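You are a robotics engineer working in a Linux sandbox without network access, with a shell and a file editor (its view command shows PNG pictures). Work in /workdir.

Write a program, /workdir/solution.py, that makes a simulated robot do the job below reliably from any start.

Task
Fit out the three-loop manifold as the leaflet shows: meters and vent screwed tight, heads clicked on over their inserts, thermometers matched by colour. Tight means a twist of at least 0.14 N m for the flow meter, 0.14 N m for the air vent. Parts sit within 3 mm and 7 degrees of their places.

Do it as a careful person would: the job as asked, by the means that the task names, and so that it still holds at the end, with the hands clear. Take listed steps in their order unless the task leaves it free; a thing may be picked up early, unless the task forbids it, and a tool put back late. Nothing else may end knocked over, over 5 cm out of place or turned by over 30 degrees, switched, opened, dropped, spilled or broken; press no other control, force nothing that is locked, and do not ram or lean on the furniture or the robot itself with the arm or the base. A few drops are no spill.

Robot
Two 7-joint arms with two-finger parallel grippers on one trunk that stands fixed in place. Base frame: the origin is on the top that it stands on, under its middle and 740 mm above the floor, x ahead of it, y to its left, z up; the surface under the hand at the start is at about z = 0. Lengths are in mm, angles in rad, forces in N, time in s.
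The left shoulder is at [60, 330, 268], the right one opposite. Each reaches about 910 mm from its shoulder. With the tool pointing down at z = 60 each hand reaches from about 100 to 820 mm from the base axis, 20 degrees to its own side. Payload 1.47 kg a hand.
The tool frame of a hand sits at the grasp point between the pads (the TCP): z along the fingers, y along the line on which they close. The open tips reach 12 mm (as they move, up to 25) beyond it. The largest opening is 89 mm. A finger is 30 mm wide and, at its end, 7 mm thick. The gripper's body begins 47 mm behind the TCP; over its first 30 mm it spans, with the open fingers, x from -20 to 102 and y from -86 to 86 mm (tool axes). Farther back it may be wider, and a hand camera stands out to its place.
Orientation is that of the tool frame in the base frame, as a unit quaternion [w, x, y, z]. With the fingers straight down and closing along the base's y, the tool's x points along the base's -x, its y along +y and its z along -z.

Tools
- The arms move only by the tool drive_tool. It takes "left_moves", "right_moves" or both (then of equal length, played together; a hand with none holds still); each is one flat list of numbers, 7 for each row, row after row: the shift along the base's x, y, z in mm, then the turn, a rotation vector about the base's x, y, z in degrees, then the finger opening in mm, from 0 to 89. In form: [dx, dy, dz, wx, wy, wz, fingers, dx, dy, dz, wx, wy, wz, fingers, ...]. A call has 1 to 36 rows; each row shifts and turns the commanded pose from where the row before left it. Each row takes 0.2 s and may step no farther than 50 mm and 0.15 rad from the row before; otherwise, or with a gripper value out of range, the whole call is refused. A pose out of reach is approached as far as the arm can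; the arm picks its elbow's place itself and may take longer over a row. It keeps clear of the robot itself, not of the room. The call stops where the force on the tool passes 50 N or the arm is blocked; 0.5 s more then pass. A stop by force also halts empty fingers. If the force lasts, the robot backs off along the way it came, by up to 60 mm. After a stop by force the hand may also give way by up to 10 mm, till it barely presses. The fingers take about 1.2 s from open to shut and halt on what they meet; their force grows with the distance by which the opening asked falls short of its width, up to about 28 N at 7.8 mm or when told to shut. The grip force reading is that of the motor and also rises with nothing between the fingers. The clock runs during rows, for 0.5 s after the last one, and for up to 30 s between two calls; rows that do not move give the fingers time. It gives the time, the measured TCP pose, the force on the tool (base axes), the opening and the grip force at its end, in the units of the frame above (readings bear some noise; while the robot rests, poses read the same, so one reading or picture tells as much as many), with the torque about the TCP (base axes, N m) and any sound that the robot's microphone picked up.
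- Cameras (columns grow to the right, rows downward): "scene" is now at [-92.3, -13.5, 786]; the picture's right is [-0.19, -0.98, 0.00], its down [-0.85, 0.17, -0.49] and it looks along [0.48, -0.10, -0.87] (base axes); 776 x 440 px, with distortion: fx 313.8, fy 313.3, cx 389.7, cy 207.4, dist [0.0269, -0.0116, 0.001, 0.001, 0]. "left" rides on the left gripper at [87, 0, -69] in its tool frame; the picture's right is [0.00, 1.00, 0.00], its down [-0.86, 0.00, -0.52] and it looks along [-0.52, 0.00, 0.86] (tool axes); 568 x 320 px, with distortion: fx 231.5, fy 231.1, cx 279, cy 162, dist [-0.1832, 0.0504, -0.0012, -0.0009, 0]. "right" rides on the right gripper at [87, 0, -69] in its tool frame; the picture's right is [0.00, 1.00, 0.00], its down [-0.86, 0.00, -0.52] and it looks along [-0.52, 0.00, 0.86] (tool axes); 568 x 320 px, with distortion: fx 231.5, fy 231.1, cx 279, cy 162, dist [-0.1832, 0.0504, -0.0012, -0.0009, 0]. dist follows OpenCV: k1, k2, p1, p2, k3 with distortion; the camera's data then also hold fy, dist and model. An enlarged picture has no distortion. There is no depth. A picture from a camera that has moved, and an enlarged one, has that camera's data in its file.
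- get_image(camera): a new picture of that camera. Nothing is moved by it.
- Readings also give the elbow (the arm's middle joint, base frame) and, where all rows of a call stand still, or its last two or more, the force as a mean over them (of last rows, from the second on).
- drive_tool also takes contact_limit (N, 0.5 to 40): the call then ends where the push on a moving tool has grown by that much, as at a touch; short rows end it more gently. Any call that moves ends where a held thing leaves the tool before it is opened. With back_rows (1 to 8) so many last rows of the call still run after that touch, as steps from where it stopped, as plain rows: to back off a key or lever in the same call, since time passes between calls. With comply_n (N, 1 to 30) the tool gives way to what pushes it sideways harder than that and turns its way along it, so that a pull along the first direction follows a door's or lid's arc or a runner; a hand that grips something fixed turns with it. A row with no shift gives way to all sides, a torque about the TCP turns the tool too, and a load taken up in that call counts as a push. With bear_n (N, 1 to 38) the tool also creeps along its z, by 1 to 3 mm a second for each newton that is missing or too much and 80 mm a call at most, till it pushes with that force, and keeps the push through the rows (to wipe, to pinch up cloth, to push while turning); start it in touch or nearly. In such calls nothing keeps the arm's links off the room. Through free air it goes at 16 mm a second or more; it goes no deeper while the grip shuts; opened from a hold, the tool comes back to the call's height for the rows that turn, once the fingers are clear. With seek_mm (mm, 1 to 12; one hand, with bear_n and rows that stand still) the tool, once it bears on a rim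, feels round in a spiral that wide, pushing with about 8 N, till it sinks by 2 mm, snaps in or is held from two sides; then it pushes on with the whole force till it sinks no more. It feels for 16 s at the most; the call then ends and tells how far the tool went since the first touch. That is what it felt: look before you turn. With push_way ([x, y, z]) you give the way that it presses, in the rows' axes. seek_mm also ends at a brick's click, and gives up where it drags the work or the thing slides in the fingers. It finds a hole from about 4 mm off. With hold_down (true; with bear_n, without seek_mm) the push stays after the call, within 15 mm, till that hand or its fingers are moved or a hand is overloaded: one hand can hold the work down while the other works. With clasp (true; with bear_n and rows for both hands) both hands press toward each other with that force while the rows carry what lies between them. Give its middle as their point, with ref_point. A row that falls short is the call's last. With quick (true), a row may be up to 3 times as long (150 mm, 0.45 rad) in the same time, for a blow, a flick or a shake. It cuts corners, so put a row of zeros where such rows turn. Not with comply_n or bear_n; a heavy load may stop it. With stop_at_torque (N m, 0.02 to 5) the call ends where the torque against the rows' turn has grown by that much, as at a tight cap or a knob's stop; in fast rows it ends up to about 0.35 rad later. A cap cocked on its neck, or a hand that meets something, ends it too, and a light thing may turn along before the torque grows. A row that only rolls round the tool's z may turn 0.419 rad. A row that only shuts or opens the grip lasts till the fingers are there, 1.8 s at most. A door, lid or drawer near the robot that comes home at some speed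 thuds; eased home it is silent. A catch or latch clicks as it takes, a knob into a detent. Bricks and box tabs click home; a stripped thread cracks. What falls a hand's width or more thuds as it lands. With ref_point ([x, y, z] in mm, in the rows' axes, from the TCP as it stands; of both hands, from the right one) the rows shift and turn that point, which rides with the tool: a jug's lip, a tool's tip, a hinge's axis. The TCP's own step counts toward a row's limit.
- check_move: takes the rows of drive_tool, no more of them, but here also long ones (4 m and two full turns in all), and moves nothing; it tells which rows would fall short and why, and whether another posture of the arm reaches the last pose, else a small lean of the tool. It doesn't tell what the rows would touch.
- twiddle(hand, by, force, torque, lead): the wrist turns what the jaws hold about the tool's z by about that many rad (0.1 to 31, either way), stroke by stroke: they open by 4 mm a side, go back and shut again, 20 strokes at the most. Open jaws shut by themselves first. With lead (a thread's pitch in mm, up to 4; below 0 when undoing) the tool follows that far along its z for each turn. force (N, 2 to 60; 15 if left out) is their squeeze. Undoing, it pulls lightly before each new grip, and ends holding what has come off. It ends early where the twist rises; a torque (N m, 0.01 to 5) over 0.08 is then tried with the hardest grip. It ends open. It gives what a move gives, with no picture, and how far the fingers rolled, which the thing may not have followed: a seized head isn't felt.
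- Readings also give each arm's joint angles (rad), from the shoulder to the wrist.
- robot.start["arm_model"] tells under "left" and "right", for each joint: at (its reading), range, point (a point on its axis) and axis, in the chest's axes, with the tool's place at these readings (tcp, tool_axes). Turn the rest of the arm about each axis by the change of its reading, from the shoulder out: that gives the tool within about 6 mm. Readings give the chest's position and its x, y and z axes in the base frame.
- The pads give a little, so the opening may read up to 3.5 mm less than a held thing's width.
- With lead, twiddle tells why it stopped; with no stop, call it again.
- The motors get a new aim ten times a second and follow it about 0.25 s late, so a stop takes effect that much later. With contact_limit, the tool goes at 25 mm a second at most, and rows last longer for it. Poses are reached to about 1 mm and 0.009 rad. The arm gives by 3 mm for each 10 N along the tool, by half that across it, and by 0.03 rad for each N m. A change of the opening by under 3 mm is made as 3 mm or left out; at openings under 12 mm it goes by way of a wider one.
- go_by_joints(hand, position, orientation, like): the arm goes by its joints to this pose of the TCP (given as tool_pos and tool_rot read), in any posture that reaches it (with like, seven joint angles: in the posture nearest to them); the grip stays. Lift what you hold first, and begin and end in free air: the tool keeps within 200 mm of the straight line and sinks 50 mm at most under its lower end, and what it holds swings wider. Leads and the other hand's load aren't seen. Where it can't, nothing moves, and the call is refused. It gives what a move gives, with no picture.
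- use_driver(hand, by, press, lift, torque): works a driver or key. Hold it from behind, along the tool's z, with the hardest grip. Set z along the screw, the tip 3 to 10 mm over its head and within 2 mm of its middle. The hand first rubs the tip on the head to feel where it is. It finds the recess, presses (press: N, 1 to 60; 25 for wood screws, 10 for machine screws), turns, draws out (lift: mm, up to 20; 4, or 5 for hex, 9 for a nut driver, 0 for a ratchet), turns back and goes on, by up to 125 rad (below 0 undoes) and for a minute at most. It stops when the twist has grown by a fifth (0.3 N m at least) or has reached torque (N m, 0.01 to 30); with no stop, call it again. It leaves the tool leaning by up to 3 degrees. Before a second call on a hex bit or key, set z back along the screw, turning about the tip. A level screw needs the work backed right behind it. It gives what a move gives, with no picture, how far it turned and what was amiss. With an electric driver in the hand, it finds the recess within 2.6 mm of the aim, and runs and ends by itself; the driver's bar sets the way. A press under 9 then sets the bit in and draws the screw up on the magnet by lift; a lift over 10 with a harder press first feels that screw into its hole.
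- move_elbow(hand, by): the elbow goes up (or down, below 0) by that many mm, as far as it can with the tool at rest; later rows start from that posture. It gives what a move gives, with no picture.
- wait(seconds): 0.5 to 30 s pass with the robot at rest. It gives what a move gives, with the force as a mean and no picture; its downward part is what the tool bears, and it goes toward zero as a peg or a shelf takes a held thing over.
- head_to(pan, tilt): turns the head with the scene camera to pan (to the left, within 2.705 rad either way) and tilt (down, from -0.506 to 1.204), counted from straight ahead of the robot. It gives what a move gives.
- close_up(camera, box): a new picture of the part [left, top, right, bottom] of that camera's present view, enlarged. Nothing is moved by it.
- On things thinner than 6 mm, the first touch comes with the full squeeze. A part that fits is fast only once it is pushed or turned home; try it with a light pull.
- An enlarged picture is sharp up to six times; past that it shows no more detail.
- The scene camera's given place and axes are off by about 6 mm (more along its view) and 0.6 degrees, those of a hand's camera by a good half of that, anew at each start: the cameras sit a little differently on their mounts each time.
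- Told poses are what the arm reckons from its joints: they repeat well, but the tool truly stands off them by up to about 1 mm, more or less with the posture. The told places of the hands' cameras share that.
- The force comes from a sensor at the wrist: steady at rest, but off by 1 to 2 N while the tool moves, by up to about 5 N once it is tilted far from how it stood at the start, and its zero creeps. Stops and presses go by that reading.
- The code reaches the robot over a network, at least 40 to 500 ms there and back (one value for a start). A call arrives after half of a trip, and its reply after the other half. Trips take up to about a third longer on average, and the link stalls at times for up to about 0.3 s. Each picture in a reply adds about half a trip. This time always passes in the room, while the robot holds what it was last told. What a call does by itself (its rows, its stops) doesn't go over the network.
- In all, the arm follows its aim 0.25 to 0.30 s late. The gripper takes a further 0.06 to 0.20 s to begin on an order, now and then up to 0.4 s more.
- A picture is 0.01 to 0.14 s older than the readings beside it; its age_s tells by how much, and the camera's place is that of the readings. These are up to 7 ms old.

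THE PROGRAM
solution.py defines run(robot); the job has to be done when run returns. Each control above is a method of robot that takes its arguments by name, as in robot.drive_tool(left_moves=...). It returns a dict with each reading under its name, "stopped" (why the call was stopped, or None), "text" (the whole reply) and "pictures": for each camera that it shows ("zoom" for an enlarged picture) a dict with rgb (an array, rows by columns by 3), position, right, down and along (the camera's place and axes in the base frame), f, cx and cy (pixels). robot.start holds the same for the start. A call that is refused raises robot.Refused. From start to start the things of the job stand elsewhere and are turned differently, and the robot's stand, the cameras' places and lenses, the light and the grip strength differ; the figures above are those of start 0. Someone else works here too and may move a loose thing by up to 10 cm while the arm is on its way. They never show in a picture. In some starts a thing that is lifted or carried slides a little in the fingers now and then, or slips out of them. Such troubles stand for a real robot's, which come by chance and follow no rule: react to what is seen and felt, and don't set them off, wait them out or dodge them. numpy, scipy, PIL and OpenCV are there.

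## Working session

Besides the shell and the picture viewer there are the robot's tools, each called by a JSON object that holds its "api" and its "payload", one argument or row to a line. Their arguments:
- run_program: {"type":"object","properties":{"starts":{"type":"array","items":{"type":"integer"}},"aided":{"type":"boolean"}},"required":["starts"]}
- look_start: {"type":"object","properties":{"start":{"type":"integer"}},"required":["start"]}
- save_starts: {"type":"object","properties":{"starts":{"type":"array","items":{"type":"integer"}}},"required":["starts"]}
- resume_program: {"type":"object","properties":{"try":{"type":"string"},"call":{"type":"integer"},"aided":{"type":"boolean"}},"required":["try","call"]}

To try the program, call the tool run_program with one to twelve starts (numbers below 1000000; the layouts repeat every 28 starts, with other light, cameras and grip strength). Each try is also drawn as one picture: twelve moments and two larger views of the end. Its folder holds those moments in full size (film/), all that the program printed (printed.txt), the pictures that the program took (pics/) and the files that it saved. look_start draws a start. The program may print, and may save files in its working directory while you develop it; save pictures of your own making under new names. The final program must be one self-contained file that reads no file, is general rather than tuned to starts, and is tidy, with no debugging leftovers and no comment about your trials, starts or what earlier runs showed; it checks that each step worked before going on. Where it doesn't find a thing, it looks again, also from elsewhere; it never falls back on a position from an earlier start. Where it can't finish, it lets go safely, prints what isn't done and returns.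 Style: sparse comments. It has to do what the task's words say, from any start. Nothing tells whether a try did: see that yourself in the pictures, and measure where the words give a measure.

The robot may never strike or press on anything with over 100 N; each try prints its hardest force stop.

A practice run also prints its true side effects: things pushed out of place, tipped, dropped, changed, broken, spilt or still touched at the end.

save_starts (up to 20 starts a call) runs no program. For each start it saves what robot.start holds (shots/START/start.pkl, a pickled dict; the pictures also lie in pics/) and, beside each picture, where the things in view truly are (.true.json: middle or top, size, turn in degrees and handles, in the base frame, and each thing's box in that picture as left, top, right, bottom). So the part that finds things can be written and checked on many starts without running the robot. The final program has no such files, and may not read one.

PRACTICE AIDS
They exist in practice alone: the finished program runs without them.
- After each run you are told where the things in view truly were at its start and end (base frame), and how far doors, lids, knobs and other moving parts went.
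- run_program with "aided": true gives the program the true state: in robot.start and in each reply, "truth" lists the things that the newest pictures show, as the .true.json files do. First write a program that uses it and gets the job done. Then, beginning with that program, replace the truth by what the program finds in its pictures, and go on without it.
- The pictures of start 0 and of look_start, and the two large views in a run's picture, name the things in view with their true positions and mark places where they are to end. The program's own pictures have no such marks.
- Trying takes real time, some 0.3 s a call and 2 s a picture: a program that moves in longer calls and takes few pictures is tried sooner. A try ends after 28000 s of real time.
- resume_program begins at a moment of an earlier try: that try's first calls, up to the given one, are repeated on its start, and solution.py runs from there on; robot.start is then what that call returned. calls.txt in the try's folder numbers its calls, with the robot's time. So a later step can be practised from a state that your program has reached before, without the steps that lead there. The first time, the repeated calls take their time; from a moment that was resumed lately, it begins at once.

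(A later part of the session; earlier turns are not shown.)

```bash
cd /workdir && wc -l src/*.py && cat src/1_base.py src/2_kit.py
```

```text
  256 src/1_base.py
   74 src/2_kit.py
  207 src/3_view.py
  129 src/4_body.py
  251 src/5_motion.py
  103 src/6_scene.py
  213 src/7_find.py
  214 src/8_plan.py
  227 src/9_bench.py
  299 src/9_job.py
 1973 total
"""Fits out the three-loop manifold: meters, vent, inserts, heads, thermometers.

Lengths are in mm, angles in rad. Parts are found and measured by fitting their
shapes to camera pictures; a part that lies is stood up first, then taken from
above and set into its port.
"""
from contextlib import suppress
from dataclasses import dataclass, replace
from functools import cache, cached_property
from itertools import islice

import cv2
import numpy as np
from scipy.optimize import least_squares
from scipy.spatial.transform import Rotation

HANDS = ("left", "right")
X, Y, Z = np.eye(3)
DOWN = np.diag([-1.0, 1.0, -1.0])
rad = np.radians
norm = np.linalg.norm


class Trouble(Exception):
    """A step did not work; the caller looks again and tries anew."""


# ---------------------------------------------------------------- geometry

def vec(*values):
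    return np.array(values, float)


def unit(v):
    return v / np.maximum(norm(v, axis=-1, keepdims=True), 1e-9)


def turn(rotvec):
    return Rotation.from_rotvec(rotvec).as_matrix()


def rotvec(R):
    return Rotation.from_matrix(R).as_rotvec()


def spin(axis, angle):
    """Rotations about y (axis 1) or z (axis 2) for an array of angles."""
    angle = np.asarray(angle, float)
    c, s = np.cos(angle), np.sin(angle)
    one, nil = np.ones_like(c), np.zeros_like(c)
    if axis == 2:
        cells = [c, -s, nil, s, c, nil, nil, nil, one]
    else:
        cells = [c, nil, s, nil, one, nil, -s, nil, c]
    return np.stack(cells, -1).reshape(angle.shape + (3, 3))


def between(a, b):
    """The least rotation that takes unit vector a to unit vector b."""
    normal = np.cross(a, b)
    if norm(normal) < 1e-9:
        return np.eye(3) if a @ b > 0 else turn(np.pi * unit(np.cross(a, vec(0.6, 0.8, 0.01))))
    return turn(unit(normal) * np.arctan2(norm(normal), a @ b))


def angle_of(a, b):
    return np.arccos(np.clip(a @ b, -1, 1))


def heading(azimuth, tilt):
    return vec(np.sin(tilt) * np.cos(azimuth), np.sin(tilt) * np.sin(azimuth), np.cos(tilt))


def grid(*axes):
    return np.stack(np.meshgrid(*axes, indexing="ij"), -1).reshape(-1, len(axes)).astype(float)


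def sigmoid(x):
    return 0.5 + 0.5 * np.tanh(0.5 * x)


class Shape:
    """A box, or a cylinder about its own z, with a signed distance."""

    def __init__(self, centre, R, half, is_round=False):
        self.centre, self.R = np.asarray(centre, float), R
        self.half, self.is_round = np.asarray(half, float), is_round
        self.extent = np.abs(R) @ self.half

    def moved(self, p, R):
        return Shape(p + R @ self.centre, R @ self.R, self.half, self.is_round)

    def distance(self, points):
        q = np.abs((points - self.centre) @ self.R)
        if self.is_round:
            d = np.stack([np.hypot(q[:, 0], q[:, 1]), q[:, 2]], 1) - self.half[1:]
        else:
            d = q - self.half
        return norm(np.maximum(d, 0), axis=1) + np.minimum(d.max(1), 0)


def box(xs, ys, zs):
    bounds = np.sort(np.array([xs, ys, zs], float))
    return Shape(bounds.mean(1), np.eye(3), np.diff(bounds)[:, 0] / 2)


def rod(a, b, radius):
    a, b = np.asarray(a, float), np.asarray(b, float)
    return Shape((a + b) / 2, between(Z, unit(b - a)), (radius, radius, norm(b - a) / 2), True)


def distance(shapes, points, limit):
    """Signed distance of points (..., 3) to the nearest shape, capped at limit."""
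    flat = points.reshape(-1, 3)
    result = np.full(len(flat), float(limit))
    if len(flat):
        low, high = flat.min(0), flat.max(0)
        x, y, z = np.ascontiguousarray(flat.T)
        for shape in shapes:
            a, b = shape.centre - shape.extent - limit, shape.centre + shape.extent + limit
            if (a > high).any() or (b < low).any():
                continue
            near = np.flatnonzero((z < b[2]) & (y > a[1]) & (y < b[1]) & (x > a[0]) & (x < b[0]))
            if len(near):
                result[near] = np.minimum(result[near], shape.distance(flat[near]))
    return result.reshape(points.shape[:-1])


def hidden(shapes, points, eye, margin=0.0, start=2.0, reach=160.0, count=28):
    """Which points have one of the shapes between them and the eye."""
    steps = np.geomspace(start + 6, reach, count) - 6
    rays = points[:, None] + unit(eye - points)[:, None] * steps[:, None]
    return (distance(shapes, rays, max(margin, 0) + 1) < margin).any(1)


# ---------------------------------------------------------------- the kit

BRASS, RED, BLUE, PALE, GLASS, DARK, WOOD, TABLE, PAPER = range(9)


class Lathe:
    """A turned part: tiers (from, to, radius, lower and upper chamfer, colour) along z."""

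    def __init__(self, tiers, face=None, bore=0, seams=()):
        self.tiers, self.seams = tiers, seams
        self.length = tiers[-1][1]
        self.radius = max(tier[2] for tier in tiers)
        self.shapes = [rod(Z * z0, Z * z1, r) for z0, z1, r, *_ in tiers]
        line, colours = ([(0, 0), (bore, 0)], [DARK]) if bore else ([(0, 0)], [])
        for k, (z0, z1, r, low, high, colour) in enumerate(tiers):
            ledge = tiers[k - 1][5] if k and tiers[k - 1][2] > r else colour
            corners = [(r - low, z0), (r, z0 + low), (r, z1 - high), (r - high, z1)]
            for corner, paint in zip(corners, (ledge, colour, colour, colour)):
                if corner != line[-1]:
                    line.append(corner)
                    colours.append(paint)
        for r, paint in ([(face[0], colour), (0, face[1])] if face else [(0, colour)]):
            line.append((r, self.length))
            colours.append(paint)
        self.line, self.colours = np.array(line, float), colours
        self.slopes = unit(np.diff(self.line, axis=0))
        self.sprites = self.draw_sprites()

    def draw_sprites(self, count=72):
        """For 25 angles off the axis: even samples of what is seen (from the middle), their colours and the area."""
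        patches = []
        for k, (dr, dz) in enumerate(self.slopes):
            length = norm(self.line[k + 1] - self.line[k])
            rings = int(length / 2.5) + 1
            share, angle = grid((np.arange(rings) + 0.5) / rings, np.arange(0, 2 * np.pi, np.pi / 16)).T
            r, z = (self.line[k] + share[:, None] * (self.line[k + 1] - self.line[k])).T
            patches.append((np.stack([r * np.cos(angle), r * np.sin(angle), z], 1), r * np.pi / 16 * length / rings,
                            np.stack([dz * np.cos(angle), dz * np.sin(angle), 0 * z - dr], 1),
                            np.full(len(z), self.colours[k])))
        points, areas, normals, colours = (np.concatenate(column) for column in zip(*patches))
        sprites = []
        for tilt in np.linspace(0, np.pi, 25):
            toward = heading(0, tilt)
            covered = self.contains(points[:, None] + np.geomspace(1, 60, 16)[:, None] * toward, 0.3).any(1)
            total = np.cumsum(areas * np.maximum(normals @ toward, 0) * ~covered)
            chosen = np.searchsorted(total, total[-1] * (np.arange(1, count + 1) * 0.618034 % 1))
            sprites.append((points[chosen] - Z * self.length / 2, colours[chosen], total[-1]))
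        return [np.array(column) for column in zip(*sprites)]

    def rest_height(self, up):
        """The height of the middle over a level top, where up is the axis's upward part."""
        up = np.asarray(up)[..., None]
        r, z = self.line.T
        return (r * np.sqrt(np.maximum(1 - up ** 2, 0)) - (z - self.length / 2) * up).max(-1)

    def contains(self, points, margin):
        radius = np.interp(points[..., 2], self.line[:, 1] + 1e-6 * np.arange(len(self.line)), self.line[:, 0])
        return np.hypot(points[..., 0], points[..., 1]) < radius - margin

    def surface(self, step):
        """Points on the outside of the part."""
        rings = []
        for z0, z1, r, *_ in self.tiers:
            angles = np.linspace(0, 2 * np.pi, max(6, int(2 * np.pi * r / step)), endpoint=False)
            a, z = grid(angles, np.linspace(z0, z1, int((z1 - z0) / step) + 2)).T
            rings.append(np.stack([r * np.cos(a), r * np.sin(a), z], 1))
        return np.vstack(rings)

    def outline(self, eye, step):
        """Edges seen from the eye: points, tangents, ways to their own side, colours."""
        rho, phi = np.hypot(eye[0], eye[1]), np.arctan2(eye[1], eye[0])
        found = []

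        def add(r, z, angle, tangent, inward, colour):
            out = np.stack([np.cos(angle), np.sin(angle), 0 * angle], 1)
            frame = np.stack([out, np.cross(Z, out), 0 * out + Z], 1)
            points = out * np.reshape(r, (-1, 1)) + Z * np.reshape(z, (-1, 1))
            found.append((points, tangent @ frame, inward @ frame, np.full(len(out), colour)))

        for k, (dr, dz) in enumerate(self.slopes):
            (r0, z0), (r1, z1) = self.line[k:k + 2]
            lift = dz * r0 + dr * (eye[2] - z0)
            if z1 - z0 > 2.5 and abs(lift) < dz * rho:
                t = np.linspace(0.1, 0.9, int((z1 - z0) / step) + 1)
                for side in (1, -1):
                    angle = phi + side * np.arccos(lift / (dz * rho)) + 0 * t
                    add(r0 + t * (r1 - r0), z0 + t * (z1 - z0), angle, vec(dr, 0, dz), -X, self.colours[k])
            if k == 0:
                continue
            pr, pz = self.slopes[k - 1]
            angle = np.linspace(0, 2 * np.pi, int(2 * np.pi * r0 / step) + 6, endpoint=False)
            before, after = (b * (rho * np.cos(angle - phi) - r0) > a * (eye[2] - z0)
                             for a, b in ((pr, pz), (dr, dz)))
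            convex = pr * dz - pz * dr > 1e-6
            border = before & after & (self.colours[k - 1] != self.colours[k] or z0 in self.seams)
            add(r0, z0, angle[border | (convex & before & ~after)], Y, -vec(pr, 0, pz), self.colours[k - 1])
            add(r0, z0, angle[convex & after & ~before], Y, vec(dr, 0, dz), self.colours[k])
        edges = [np.concatenate(column) for column in zip(*found)]
        rays = edges[0][:, None] + unit(eye - edges[0])[:, None] * np.geomspace(1, 70, 24)[:, None]
        seen = ~self.contains(rays, 0.3).any(1)
        return [column[seen] for column in edges]


class Wires:
    """Fixed edges: circles that face up and straight lines."""

    def __init__(self, circles=(), lines=(), shapes=()):
        self.circles, self.lines, self.shapes = circles, lines, shapes

    def outline(self, eye, step):
        found = []
        for centre, r, side, colour in self.circles:
            angle = np.linspace(0, 2 * np.pi, int(2 * np.pi * r / step) + 6, endpoint=False)
            out = np.stack([np.cos(angle), np.sin(angle), 0 * angle], 1)
            found.append((centre + r * out, np.cross(Z, out), side * out, np.full(len(out), colour)))
        for a, b, inward, colour in self.lines:
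            t = np.linspace(0.04, 0.96, int(norm(b - a) / step / 3) + 3)[:, None]
            found.append((a + t * (b - a), unit(b - a) + 0 * t, inward + 0 * t, np.full(len(t), colour)))
        edges = [np.concatenate(column) for column in zip(*found)]
        seen = ~hidden(self.shapes, edges[0], eye, -0.5)
        return [column[seen] for column in edges]


@dataclass(eq=False)
class Kind:
    name: str
    body: Lathe
    colour: int     # what it is spotted by
    grips: tuple    # stretches (from, to, radius) that may be gripped, the best first
    tilts: tuple    # degrees from upright at which it rests on a level top
    sunk: float     # depth at which it stands in its holder
    entry: float    # depth under the port's mouth at which it rests before it is fastened
    seat: float     # the same when it is home


def dial(name, colour):
    body = Lathe([(0, 20, 3.7, 1, 0, PALE), (20, 35, 20, 1.5, 1.5, colour)], face=(16.3, PALE))
    return Kind(name, body, colour, ((21.5, 33.5, 20),), (0, 50, 90, 180), 19.5, 20, 20)


METER = Kind("flow meter", Lathe([(0, 10, 6.7, 1, 0, BRASS), (10, 27, 14, 1.5, 1.5, RED), (27, 62, 7, 0, 1.5, GLASS)]),
             RED, ((11.5, 25.5, 14), (29, 60, 7)), (0, 54, 90, 100, 180), 10, 5.5, 10)
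VENT = Kind("air vent", Lathe([(0, 10, 5.5, 1, 0, BRASS), (10, 50, 16, 1.5, 1.5, BRASS), (50, 60, 4.5, 0, 1, DARK)]),
            BRASS, ((11.5, 48.5, 16),), (0, 90), 10, 5.5, 10)
INSERT = Kind("valve insert", Lathe([(0, 12, 7, 1.2, 0, BRASS), (12, 26, 11.6, 1.5, 1.5, BRASS), (26, 30, 1.6, 0, 0.3, PALE)]),
              BRASS, ((13.5, 24.5, 11.6),), (0, 67, 90, 157), 12, 2.5, 12)
HEAD = Kind("actuator head", Lathe([(0, 2.4, 20, 1, 0, PALE), (2.4, 9.9, 20, 0, 0, PALE), (9.9, 54, 20, 0, 1.5, PALE)],
                                   face=(8, BLUE), bore=13, seams=(2.4, 9.9)),
            PALE, ((2, 52, 20),), (0, 90, 180), 0, 5.5, 13.5)
RED_DIAL, BLUE_DIAL = dial("red thermometer", RED), dial("blue thermometer", BLUE)
KINDS = (METER, VENT, INSERT, HEAD, RED_DIAL, BLUE_DIAL)

# The manifold's frame lies on the table under its middle loop, with x from the return to the flow bar.
LOOPS = (65, 0, -65)
PORTS = ([(METER, vec(46, y, 94.5)) for y in LOOPS] + [(VENT, vec(46, -127.7, 94.5))]
         + [(kind, vec(-46, y, 77.5)) for kind in (INSERT, HEAD) for y in LOOPS]
         + [(RED_DIAL, vec(46, 137, 100.3)), (BLUE_DIAL, vec(-46, 137, 80.3))])
RIMS = {METER: (12.2, 9.0), VENT: (10.6, 7.5), INSERT: (12.5, 8.4), RED_DIAL: (8.8, 5.4), BLUE_DIAL: (8.8, 5.4)}
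BOARD = box((-99, 99), (-180.5, 229), (0, 12))
HOLDERS = (vec(60, 85, 12), vec(25, 115, 12))
LEAFLET = vec(96.5, 210, 265)


def manifold_shapes():
    shapes = [BOARD] + [box((-86, 86), (y - 11, y + 11), (10, 15.5)) for y in (-97.5, 101)]
    for x, z, foot in ((46, 65, 6), (-46, 45, 4)):
        shapes += [box((x - 16, x + 16), (-151.5, 163), (z - 16, z + 16)), rod((x, -161, z), (x, 219, z), 14),
                   rod((x, 163, z), (x, 174, z), 16), box((x - 21, x + 21), (192, 206), (z + 10, z + 33))]
        shapes += [box((x - 16, x + 16), (y - 11, y + 11), (10, z)) for y in (-97.5, 101)]
        shapes += [rod((x, y, z), (x - 37, y, z), 10.5) for y in LOOPS]
        shapes += [rod((x, y, z), (x, y, z + 16 + foot), 16 if x < 0 else 14.5) for y in LOOPS]
    return shapes + [rod(mouth - 25 * Z, mouth, RIMS[kind][0]) for kind, mouth in PORTS if kind in RIMS]


@dataclass(eq=False)
class Part:
    kind: Kind
    p: np.ndarray
    axis: np.ndarray
    score: float = 0.0
    at_rest: bool = False
    sightings: int = 0
    failures: int = 0

    @property
    def R(self):
        return between(Z, self.axis)

    @property
    def middle(self):
        return self.p + self.axis * self.kind.body.length / 2

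    @cached_property
    def shapes(self):
        return [shape.moved(self.p, self.R) for shape in self.kind.body.shapes]
```

```bash
cd /workdir && cat src/4_body.py src/5_motion.py
```

```text
# ---------------------------------------------------------------- the robot's body

SHOULDERS = {"left": vec(60, 330, 268), "right": vec(60, -330, 268)}
JOINT_SIGNS = {"left": vec(-1, 1, -1, 1, -1, 1, -1), "right": np.ones(7)}
JOINT_LOW = vec(-2.7, -1.6, -1.8, 0.45, -2.4, -0.9, -2.7)
JOINT_HIGH = vec(2.7, 1.9, 1.8, 3.05, 2.4, 2.6, 2.7)
LINKS = np.array([[0, 0, 0], [0, 0, 293], [52.5, 0, 0], [-77.5, 0, 342.5], [0, 0, 0], [-76, 0, 97], [0, 0, 149.8]])
FLANGE_TO_TOOL = vec(-1, -1, 1)
LENS, GAZE = vec(87, 0, -69), unit(vec(-0.517, 0, 0.856))
PAD_HALF_WIDTH, PAD_LENGTH, WIDEST = 15.5, 39.0, 89.0

# Balls that cover the arm: link, place in the link's frame, radius. The first three are the upper arm.
ARM_BALLS = np.array([[1, 0, 0, 100, 75], [1, 0, 0, 190, 75], [3, 0, 0, 0, 90], [3, -50, 0, 75, 70],
                      [3, -77, 0, 145, 58], [3, -77, 0, 210, 58], [3, -77, 0, 275, 62], [3, -77, 0, 342, 68],
                      [5, -76, 0, 0, 52], [5, -76, 0, 50, 46]])
TRUNK = [rod((0, 0, 0), (0, 0, 55), 62), box((-60, 27), (-35, 35), (0, 130)), rod((-8, 0, 130), (-140, 0, 640), 28),
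         rod((-130, 0, 660), (-130, 0, 860), 90)]
for _shoulder in SHOULDERS.values():
    TRUNK += [rod(_shoulder * (1, 1, 0), _shoulder - 95 * Z, 65), rod(_shoulder - 95 * Z, _shoulder + 50 * Z, 98)]


def link_frames(hand, q):
    """Origins and axes of the seven links and, last, of the tool, for joint angles (..., 7)."""
    q = np.asarray(q, float) * JOINT_SIGNS[hand]
    p, R = np.broadcast_to(SHOULDERS[hand], q.shape[:-1] + (3,)), np.eye(3)
    frames = []
    for k, link in enumerate(LINKS):
        R = R @ spin(2 - k % 2, q[..., k])
        frames.append((p, R))
        p = p + R @ link
    return frames + [(p, R * FLANGE_TO_TOOL)]


def postures(hand, p, R):
    """Joint angles that reach a tool pose, sampled along the arm's spare freedom."""
    q7 = np.linspace(JOINT_LOW[6], JOINT_HIGH[6], 160)
    R6 = (R * FLANGE_TO_TOOL) @ spin(2, -q7)
    wrist = p - R[:, 2] * LINKS[6, 2] - R6 @ LINKS[5] - SHOULDERS[hand]
    upper, fore = LINKS[1] + LINKS[2], LINKS[3]
    bend = ((wrist ** 2).sum(1) - upper @ upper - fore @ fore) / (2 * norm(upper) * norm(fore))
    q4 = np.arccos(np.clip(bend, -1, 1)) + np.arctan2(upper[0], upper[2]) - np.arctan2(fore[0], fore[2])
    R4 = spin(1, q4)

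    def split(v, axis):
        along = (v * axis).sum(1)
        rest = v - along[:, None] * axis
        return along, norm(rest, axis=1) + 1e-9, unit(rest)

    inner, outer = unit(upper + R4 @ fore), unit(wrist)
    fore_along, fore_across, fore_side = split(R4[:, :, 2], inner)
    hinge_along, hinge_across, hinge_side = split(R6[:, :, 1], outer)
    swivel = -fore_along * hinge_along / (fore_across * hinge_across)
    valid = (np.abs(bend) < 1) & (np.abs(swivel) < 1)
    swivel = np.clip(swivel, -1, 1)[:, None]
    found = []
    for way in (1, -1):
        side = swivel * hinge_side + way * np.sqrt(1 - swivel ** 2) * np.cross(outer, hinge_side)
        R3 = (np.stack([outer, side, np.cross(outer, side)], -1)
              @ np.stack([inner, fore_side, np.cross(inner, fore_side)], -2))
        M = (R3 @ R4).transpose(0, 2, 1) @ R6
        q5, q6 = np.arctan2(-M[:, 0, 1], M[:, 1, 1]), np.arctan2(-M[:, 2, 0], M[:, 2, 2])
        for flip in (1, -1):
            q1 = np.arctan2(flip * R3[:, 1, 2], flip * R3[:, 0, 2])
            q2 = flip * np.arccos(np.clip(R3[:, 2, 2], -1, 1))
            q3 = np.arctan2(flip * R3[:, 2, 1], -flip * R3[:, 2, 0])
            found.append((np.stack([q1, q2, q3, q4, q5, q6, q7], 1) * JOINT_SIGNS[hand])[valid])
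    q = np.vstack(found)
    return q[((q >= JOINT_LOW) & (q <= JOINT_HIGH)).all(1)]


def strain(q):
    """How far postures are from an easy one with the elbow up."""
    cramped = np.maximum(0.35 - np.minimum(q - JOINT_LOW, JOINT_HIGH - q), 0)
    return q ** 2 @ vec(0.03, 0, 0.5, 0, 0.3, 0, 0.04) + 3 * (cramped ** 2).sum(-1)


def tip_reach(opening):
    """How far the finger tips lie beyond the TCP."""
    return np.sqrt(55 ** 2 - (opening / 2 - 9) ** 2) - 30.04


def hand_balls(opening):
    """Balls (x, y, z, radius) in the tool frame that cover the gripper; the bulky ones with some room."""
    y, z = opening / 2, tip_reach(opening)
    pivot, joint = vec(0, 35, -91), vec(0, y + 26, z - 61)
    elbow = pivot + turn(X * (0.70 - np.arcsin((y - 9) / 55))) @ vec(0, 47, 24)
    finger = [(x, y + 3.5, z - back, 3.5) for x in (-12, -6, 0, 6, 12) for back in (3.5, 9, 15, 22, 29, 35.5)]
    finger += [(x, y + out, z - 0.5, 0.5) for x in (-15, 15) for out in (0.5, 6.5)]
    finger += [(x, y + 9, z - back, 4.5) for x in (-4, 4) for back in (11, 18, 25, 32, 39)]
    finger += [(x, y + 11, z - 46, 9) for x in (-7, 7)]
    finger += [(*place + x * X, 11) for x in (-6, 6) for place in (joint, elbow, (elbow + pivot) / 2)]
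    finger = np.array(finger)
    body = [(x, side, -60, 14) for x in (-11, 11) for side in (-38, -19, 0, 19, 38)]
    body += [(0, side, back, r) for back, r in ((-80, 29), (-105, 36), (-135, 42)) for side in (r - 56, 0, 56 - r)]
    body += [(0, 0, -175, 45), (-42, 0, -100, 25), (95, 0, -83, 25), (50, 0, -113, 13), (70, 0, -101, 13)]
    return np.vstack([finger, finger * (1, -1, 1, 1), body])


def arm_balls(hand, q):
    """Centres (..., n, 3) and radii of the balls that cover the arm."""
    frames = link_frames(hand, q)
    centres = [frames[link][0] + frames[link][1] @ place for link, place in zip(ARM_BALLS[:, 0], ARM_BALLS[:, 1:4])]
    return np.stack(centres, -2), ARM_BALLS[:, 4]


def carried(balls, p, R):
    """Where balls in the tool frame are at tool poses p (..., 3), R (..., 3, 3)."""
    return p[..., None, :] + balls[:, :3] @ np.swapaxes(R, -1, -2)


def clearance(shapes, centres, radii, limit):
    """The least gap between balls (..., n) and the shapes or the table, capped at limit."""
    gaps = centres[..., 2] - radii
    for group in (radii < 12, radii >= 12):
        if group.any():
            reach = distance(shapes, centres[..., group, :], limit + radii[group].max()) - radii[group]
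            gaps[..., group] = np.minimum(gaps[..., group], reach)
    return np.minimum(gaps.min(-1), limit)


def finger_shapes(opening):
    """What the fingers hide from their own camera, in the tool frame."""
    y, z = opening / 2, tip_reach(opening)
    return [shape for side in (1, -1) for shape in (
        box((-15.5, 15.5), (side * y, side * (y + 7)), (z - PAD_LENGTH, z)),
        box((-8, 8), (side * y, side * (y + 13.5)), (z - 45, z - 7)),
        box((-15, 15), (side * (y + 2), side * (y + 36)), (-80, z - 39)))]


# ---------------------------------------------------------------- moving

LOOSE_LAYER = box((-100, 900), (-900, 900), (0, 55))


class Arm:
    """One arm with its gripper and camera; obstacles() tells what it has to keep clear of."""

    def __init__(self, link, hand, obstacles):
        self.link, self.hand, self.obstacles = link, hand, obstacles
        self.side = 1 if hand == "left" else -1
        self.shoulder = SHOULDERS[hand]
        self.other = None
        self.opening = self.gap
        self.hold, self.above = None, None
        self.mount, self.gain = np.zeros(6), np.ones(3)
        aside = postures(hand, self.shoulder + vec(-20, self.side * 400, 90), spin(2, -self.side * np.pi / 2) @ DOWN)
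        self.rest = aside[strain(aside).argmin()]

    @property
    def pose(self):
        w, x, y, z = self.link.state[self.hand + "_tool_rot"]
        return np.array(self.link.state[self.hand + "_tool_pos"], float), Rotation.from_quat([x, y, z, w]).as_matrix()

    @property
    def joints(self):
        return np.array(self.link.state[self.hand + "_joint angles"], float)

    @property
    def gap(self):
        return min(self.link.state[self.hand + "_finger_gap"], WIDEST)

    @property
    def is_parked(self):
        return norm(self.pose[0] - link_frames(self.hand, self.rest)[7][0]) < 10

    def shapes(self, q):
        """The arm and its gripper in this posture, as obstacles."""
        frames = link_frames(self.hand, q)
        centres, _ = arm_balls(self.hand, q)
        p, R = frames[7]
        return [rod(self.shoulder, centres[2], 100), rod(centres[2] - 60 * Z, centres[2] + 70 * Z, 100),
                rod(centres[3], frames[5][0], 68), rod(frames[5][0], centres[8], 62),
                rod(p - R[:, 2] * 300, p - R[:, 2] * 50, 62), box((-40, 112), (-86, 86), (-110, 25)).moved(p, R)]

    def room(self, q, balls, shapes):
        """The clearance of postures (n, 7), with the hand covered by these balls."""
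        centres, radii = arm_balls(self.hand, q)
        hand = carried(balls, *link_frames(self.hand, q)[7])
        upper = norm(hand[:, :, None] - centres[:, None, :3], axis=-1) - balls[:, 3:] - radii[:3]
        return np.min([clearance(shapes + TRUNK, hand, balls[:, 3], 30), upper.min((1, 2)),
                       clearance(shapes + TRUNK, centres[:, 3:], radii[3:], 30),
                       clearance(shapes + TRUNK[:4], centres[:, :3], radii[:3], 30)], 0)

    def posture(self, p, R, near=None, pull=0.05):
        """The best free posture for a tool pose while the other arm is parked, with its cost; or None and infinity."""
        q = postures(self.hand, p, R)
        cost = strain(q) + pull * ((q - (self.joints if near is None else near)) ** 2).sum(1)
        order = np.argsort(cost)[:48:2]
        if len(order):
            room = self.room(q[order], hand_balls(60)[-24:], self.obstacles() + self.other.shapes(self.other.rest))
            cost = np.where(room > 0, cost[order] + 0.02 * np.maximum(12 - room, 0), np.inf)
            if np.isfinite(cost.min()):
                return q[order[cost.argmin()]], cost.min()
        return None, np.inf

    def routes(self, goal):
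        """Gives free ways to a posture, the shortest first, as the postures to pass through."""
        shapes, start = self.obstacles() + self.other.shapes(self.other.joints) + [LOOSE_LAYER], self.joints
        load = [self.hold.balls] if self.hold else []
        balls = np.vstack([hand_balls(self.gap)[::2], hand_balls(self.gap)[-24:]] + load)
        ends = self.room(np.array([start, goal]), balls, shapes)

        def is_free(a, b):
            q = np.linspace(a, b, int(np.abs(b - a).max() / 0.04) + 3)
            tool = link_frames(self.hand, q)[7][0]
            needed = np.full(len(q), 22.0)
            for end, posture, gap in ((a, start, ends[0]), (b, goal, ends[1])):
                if end is posture:
                    away = norm(tool - tool[0 if end is a else -1], axis=1)
                    needed = np.minimum(needed, gap - 3 + 0.15 * away)
            return (self.room(q, balls, shapes) >= needed).all()

        if is_free(start, goal):
            yield [goal]
        stops = []
        for q in (start, goal):
            p, R = link_frames(self.hand, q)[7]
            outward = unit((p - self.shoulder) * (1, 1, 0))
            middle = self.shoulder + 330 * outward + 110 * Z
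            upright = between(R[:, 2], -Z) @ R
            poses = [(p + 70 * Z, R), (p + 160 * Z, R), (p + 130 * Z, upright), (middle, upright), (middle, R)]
            stops.append([self.posture(*pose, near=q, pull=1.0)[0] for pose in poses])
        first, last = ([q for q in group if q is not None] for group in stops)
        routes = [[a] for a in first + last] + [[a, b] for a in first for b in last]
        routes += [[a, b, c, d] for a in first[:1] for b in first[2:] for c in last[2:] for d in last[:1]]
        routes.sort(key=lambda via: (np.abs(np.diff([start, *via, goal], axis=0)).max(1) + 0.7).sum())
        checked = {}
        for via in routes:
            for a, b in zip([start] + via, via + [goal]):
                if (id(a), id(b)) not in checked:
                    checked[id(a), id(b)] = is_free(a, b)
                if not checked[id(a), id(b)]:
                    break
            else:
                yield via + [goal]

    def rows_along(self, a, b, most=None):
        """Rows that lead the tool the way it takes when the joints move evenly from posture a to b."""
        p, R = link_frames(self.hand, np.linspace(a, b, 400))[7]
        turns = Rotation.from_matrix(R)
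        steps = np.maximum(norm(np.diff(p, axis=0), axis=1) / 42, (turns[1:] * turns[:-1].inv()).magnitude() / 0.125)
        way = np.concatenate([[0], np.cumsum(steps + 1e-9)])
        count = min(int(way[-1]) + 1, most or 999)
        marks = np.interp(np.linspace(0, way[-1], count + 1), way, np.arange(len(way))).round().astype(int)
        twists = (turns[marks[1:]] * turns[marks[:-1]].inv()).as_rotvec(degrees=True)
        return np.hstack([np.diff(p[marks], axis=0), twists, np.full((count, 1), self.opening)]).ravel().tolist()

    def travel(self, goal):
        """Goes to a posture by a route that is free and that the arm can follow."""
        self.withdraw()
        for route in islice(self.routes(goal), 4):
            legs = zip([self.joints] + route, route)
            if self.can_drive([value for a, b in legs for value in self.rows_along(a, b, 36 // len(route))]):
                break
        else:
            raise Trouble(f"the {self.hand} arm has no free way")
        for a, b in zip([self.joints] + route, route):
            rows = self.rows_along(a, b)
            for k in range(0, len(rows), 36 * 7):
                stopped = self.drive(rows[k:k + 36 * 7])["stopped"]
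                if stopped:
                    raise Trouble(f"the {self.hand} arm did not get there: {stopped}")
        if norm(self.pose[0] - link_frames(self.hand, goal)[7][0]) > 8:
            raise Trouble(f"the {self.hand} arm fell short")

    def park(self):
        if not self.is_parked:
            self.travel(self.rest)

    def go(self, q):
        self.other.park()
        self.travel(q)

    def hover(self, stand):
        """Goes to the place from which the hand comes straight down to a stand."""
        q, _ = self.posture(stand.p + stand.rise * way_up(stand.R), stand.R, near=stand.q, pull=2.0)
        if q is None:
            raise Trouble(f"the {self.hand} arm cannot reach {stand.p.round()}")
        self.go(q)
        if not self.can_drive(self.rows_to(stand.p, stand.R)):
            raise Trouble(f"the {self.hand} arm cannot come down at {stand.p.round()}")
        self.above = self.pose[0][2]

    def withdraw(self):
        """Rises to the height at which the hand last hovered."""
        if self.above is not None:
            p, R = self.pose
            if p[2] < self.above - 3:
                way = way_up(R)
                if self.glide(p + way * (self.above - p[2]) / way[2], step=10, contact_limit=15):
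                    raise Trouble(f"the {self.hand} hand was stopped on its way up")
            self.above = None

    def rows_to(self, p, R=None, step=30.0):
        here, now = self.pose
        twist = np.zeros(3) if R is None else rotvec(R @ now.T)
        count = int(np.ceil(np.clip(max(norm(p - here) / step, norm(twist) / 0.12), 1, 36)))
        return [*((p - here) / count).tolist(), *np.degrees(twist / count).tolist(), float(self.opening)] * count

    def drive(self, rows, **options):
        return self.link.call("drive_tool", **{self.hand + "_moves": rows}, **options)

    def can_drive(self, rows):
        with suppress(Trouble):
            return "every row is in reach" in self.link.call("check_move", **{self.hand + "_moves": rows})["text"]
        return False

    def glide(self, p, R=None, step=30.0, **options):
        """Moves the tool straight; tells why it was stopped, if it was."""
        return self.drive(self.rows_to(p, R, step), **options)["stopped"]

    def push(self, depth, force):
        """Pushes straight down, giving way sideways, until it bears with that force."""
        return self.drive(self.rows_to(self.pose[0] - depth * Z, step=1.5), contact_limit=force, comply_n=1.5)

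    def grip(self, opening):
        if abs(opening - self.opening) > 1:
            self.opening = opening
            self.drive([0.0] * 6 + [float(opening)])
        return self.gap

    def view(self, point, half_height):
        """An enlarged picture round a point, so many mm up and down from it."""
        p, R = self.pose
        seen = (point - p) @ R - LENS
        depth = max(seen @ GAZE, 30)
        frame = self.link.robot.start["pictures"][self.hand]
        size = vec(*frame["rgb"].shape[1::-1])
        slope = vec(seen[1], seen @ np.cross(GAZE, Y)) / depth
        middle = vec(frame["cx"], frame["cy"]) + frame["f"] * slope * (1 - 0.17 * min(slope @ slope, 1))
        half = size * min(frame["f"] * half_height / depth / size[1], 0.5)
        middle = np.clip(middle, half, size - half)
        reply = self.link.call("close_up", camera=self.hand, box=[*(middle - half).tolist(), *(middle + half).tolist()])
        fingers = [shape.moved(p, R) for shape in finger_shapes(self.gap)]
        return View(next(iter(reply["pictures"].values())), self.hand, self.gain, self.mount, fingers)

    def aim(self, point, reach, slants, bearings=range(-135, 181, 45), away=()):
        """Puts the camera so far from a point, looking at it with one of the slants from the vertical.

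        bearings are the choices for the side that the camera's top faces, from the outward direction;
        both are in degrees. The place keeps apart from the eyes given as away.
        """
        outward = np.arctan2(*(point - self.shoulder)[1::-1])
        marks = point + grid((-14, 0, 14), (-14, 0, 14), [6])
        walls = [shape for shape in self.obstacles() + TRUNK if shape.distance(point[None])[0] > 3]
        choices = []
        for rank, slant in enumerate(rad(slants)):
            for bearing in rad(bearings):
                R = spin(2, outward + bearing + np.pi) @ DOWN @ spin(1, np.arctan2(-GAZE[0], GAZE[2]) - slant)
                eye = point - R @ GAZE * reach
                if all(norm(eye - other) > 0.33 * reach for other in away):
                    q, cost = self.posture(eye - R @ LENS, R, pull=0.15)
                    if q is not None:
                        choices.append((cost + 0.8 * rank + 5 * hidden(walls, marks, eye, 0, 8, reach).mean(), q))
            if choices and min(cost for cost, _ in choices) < 2.0 + 0.8 * rank:
                break
        for _, q in sorted(choices, key=lambda choice: choice[0])[:3]:
            try:
                return self.go(q)
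            except Trouble:
                continue
        raise Trouble(f"the {self.hand} camera cannot be aimed at {point.round()}")


class Link:
    """The line to the robot; keeps the latest readings."""

    def __init__(self, robot):
        self.robot, self.state = robot, robot.start

    def call(self, name, **arguments):
        try:
            reply = getattr(self.robot, name)(**arguments)
        except self.robot.Refused as refusal:
            raise Trouble(f"{name} was refused: {refusal}") from None
        if "left_tool_pos" in reply:
            self.state = reply
        return reply
```

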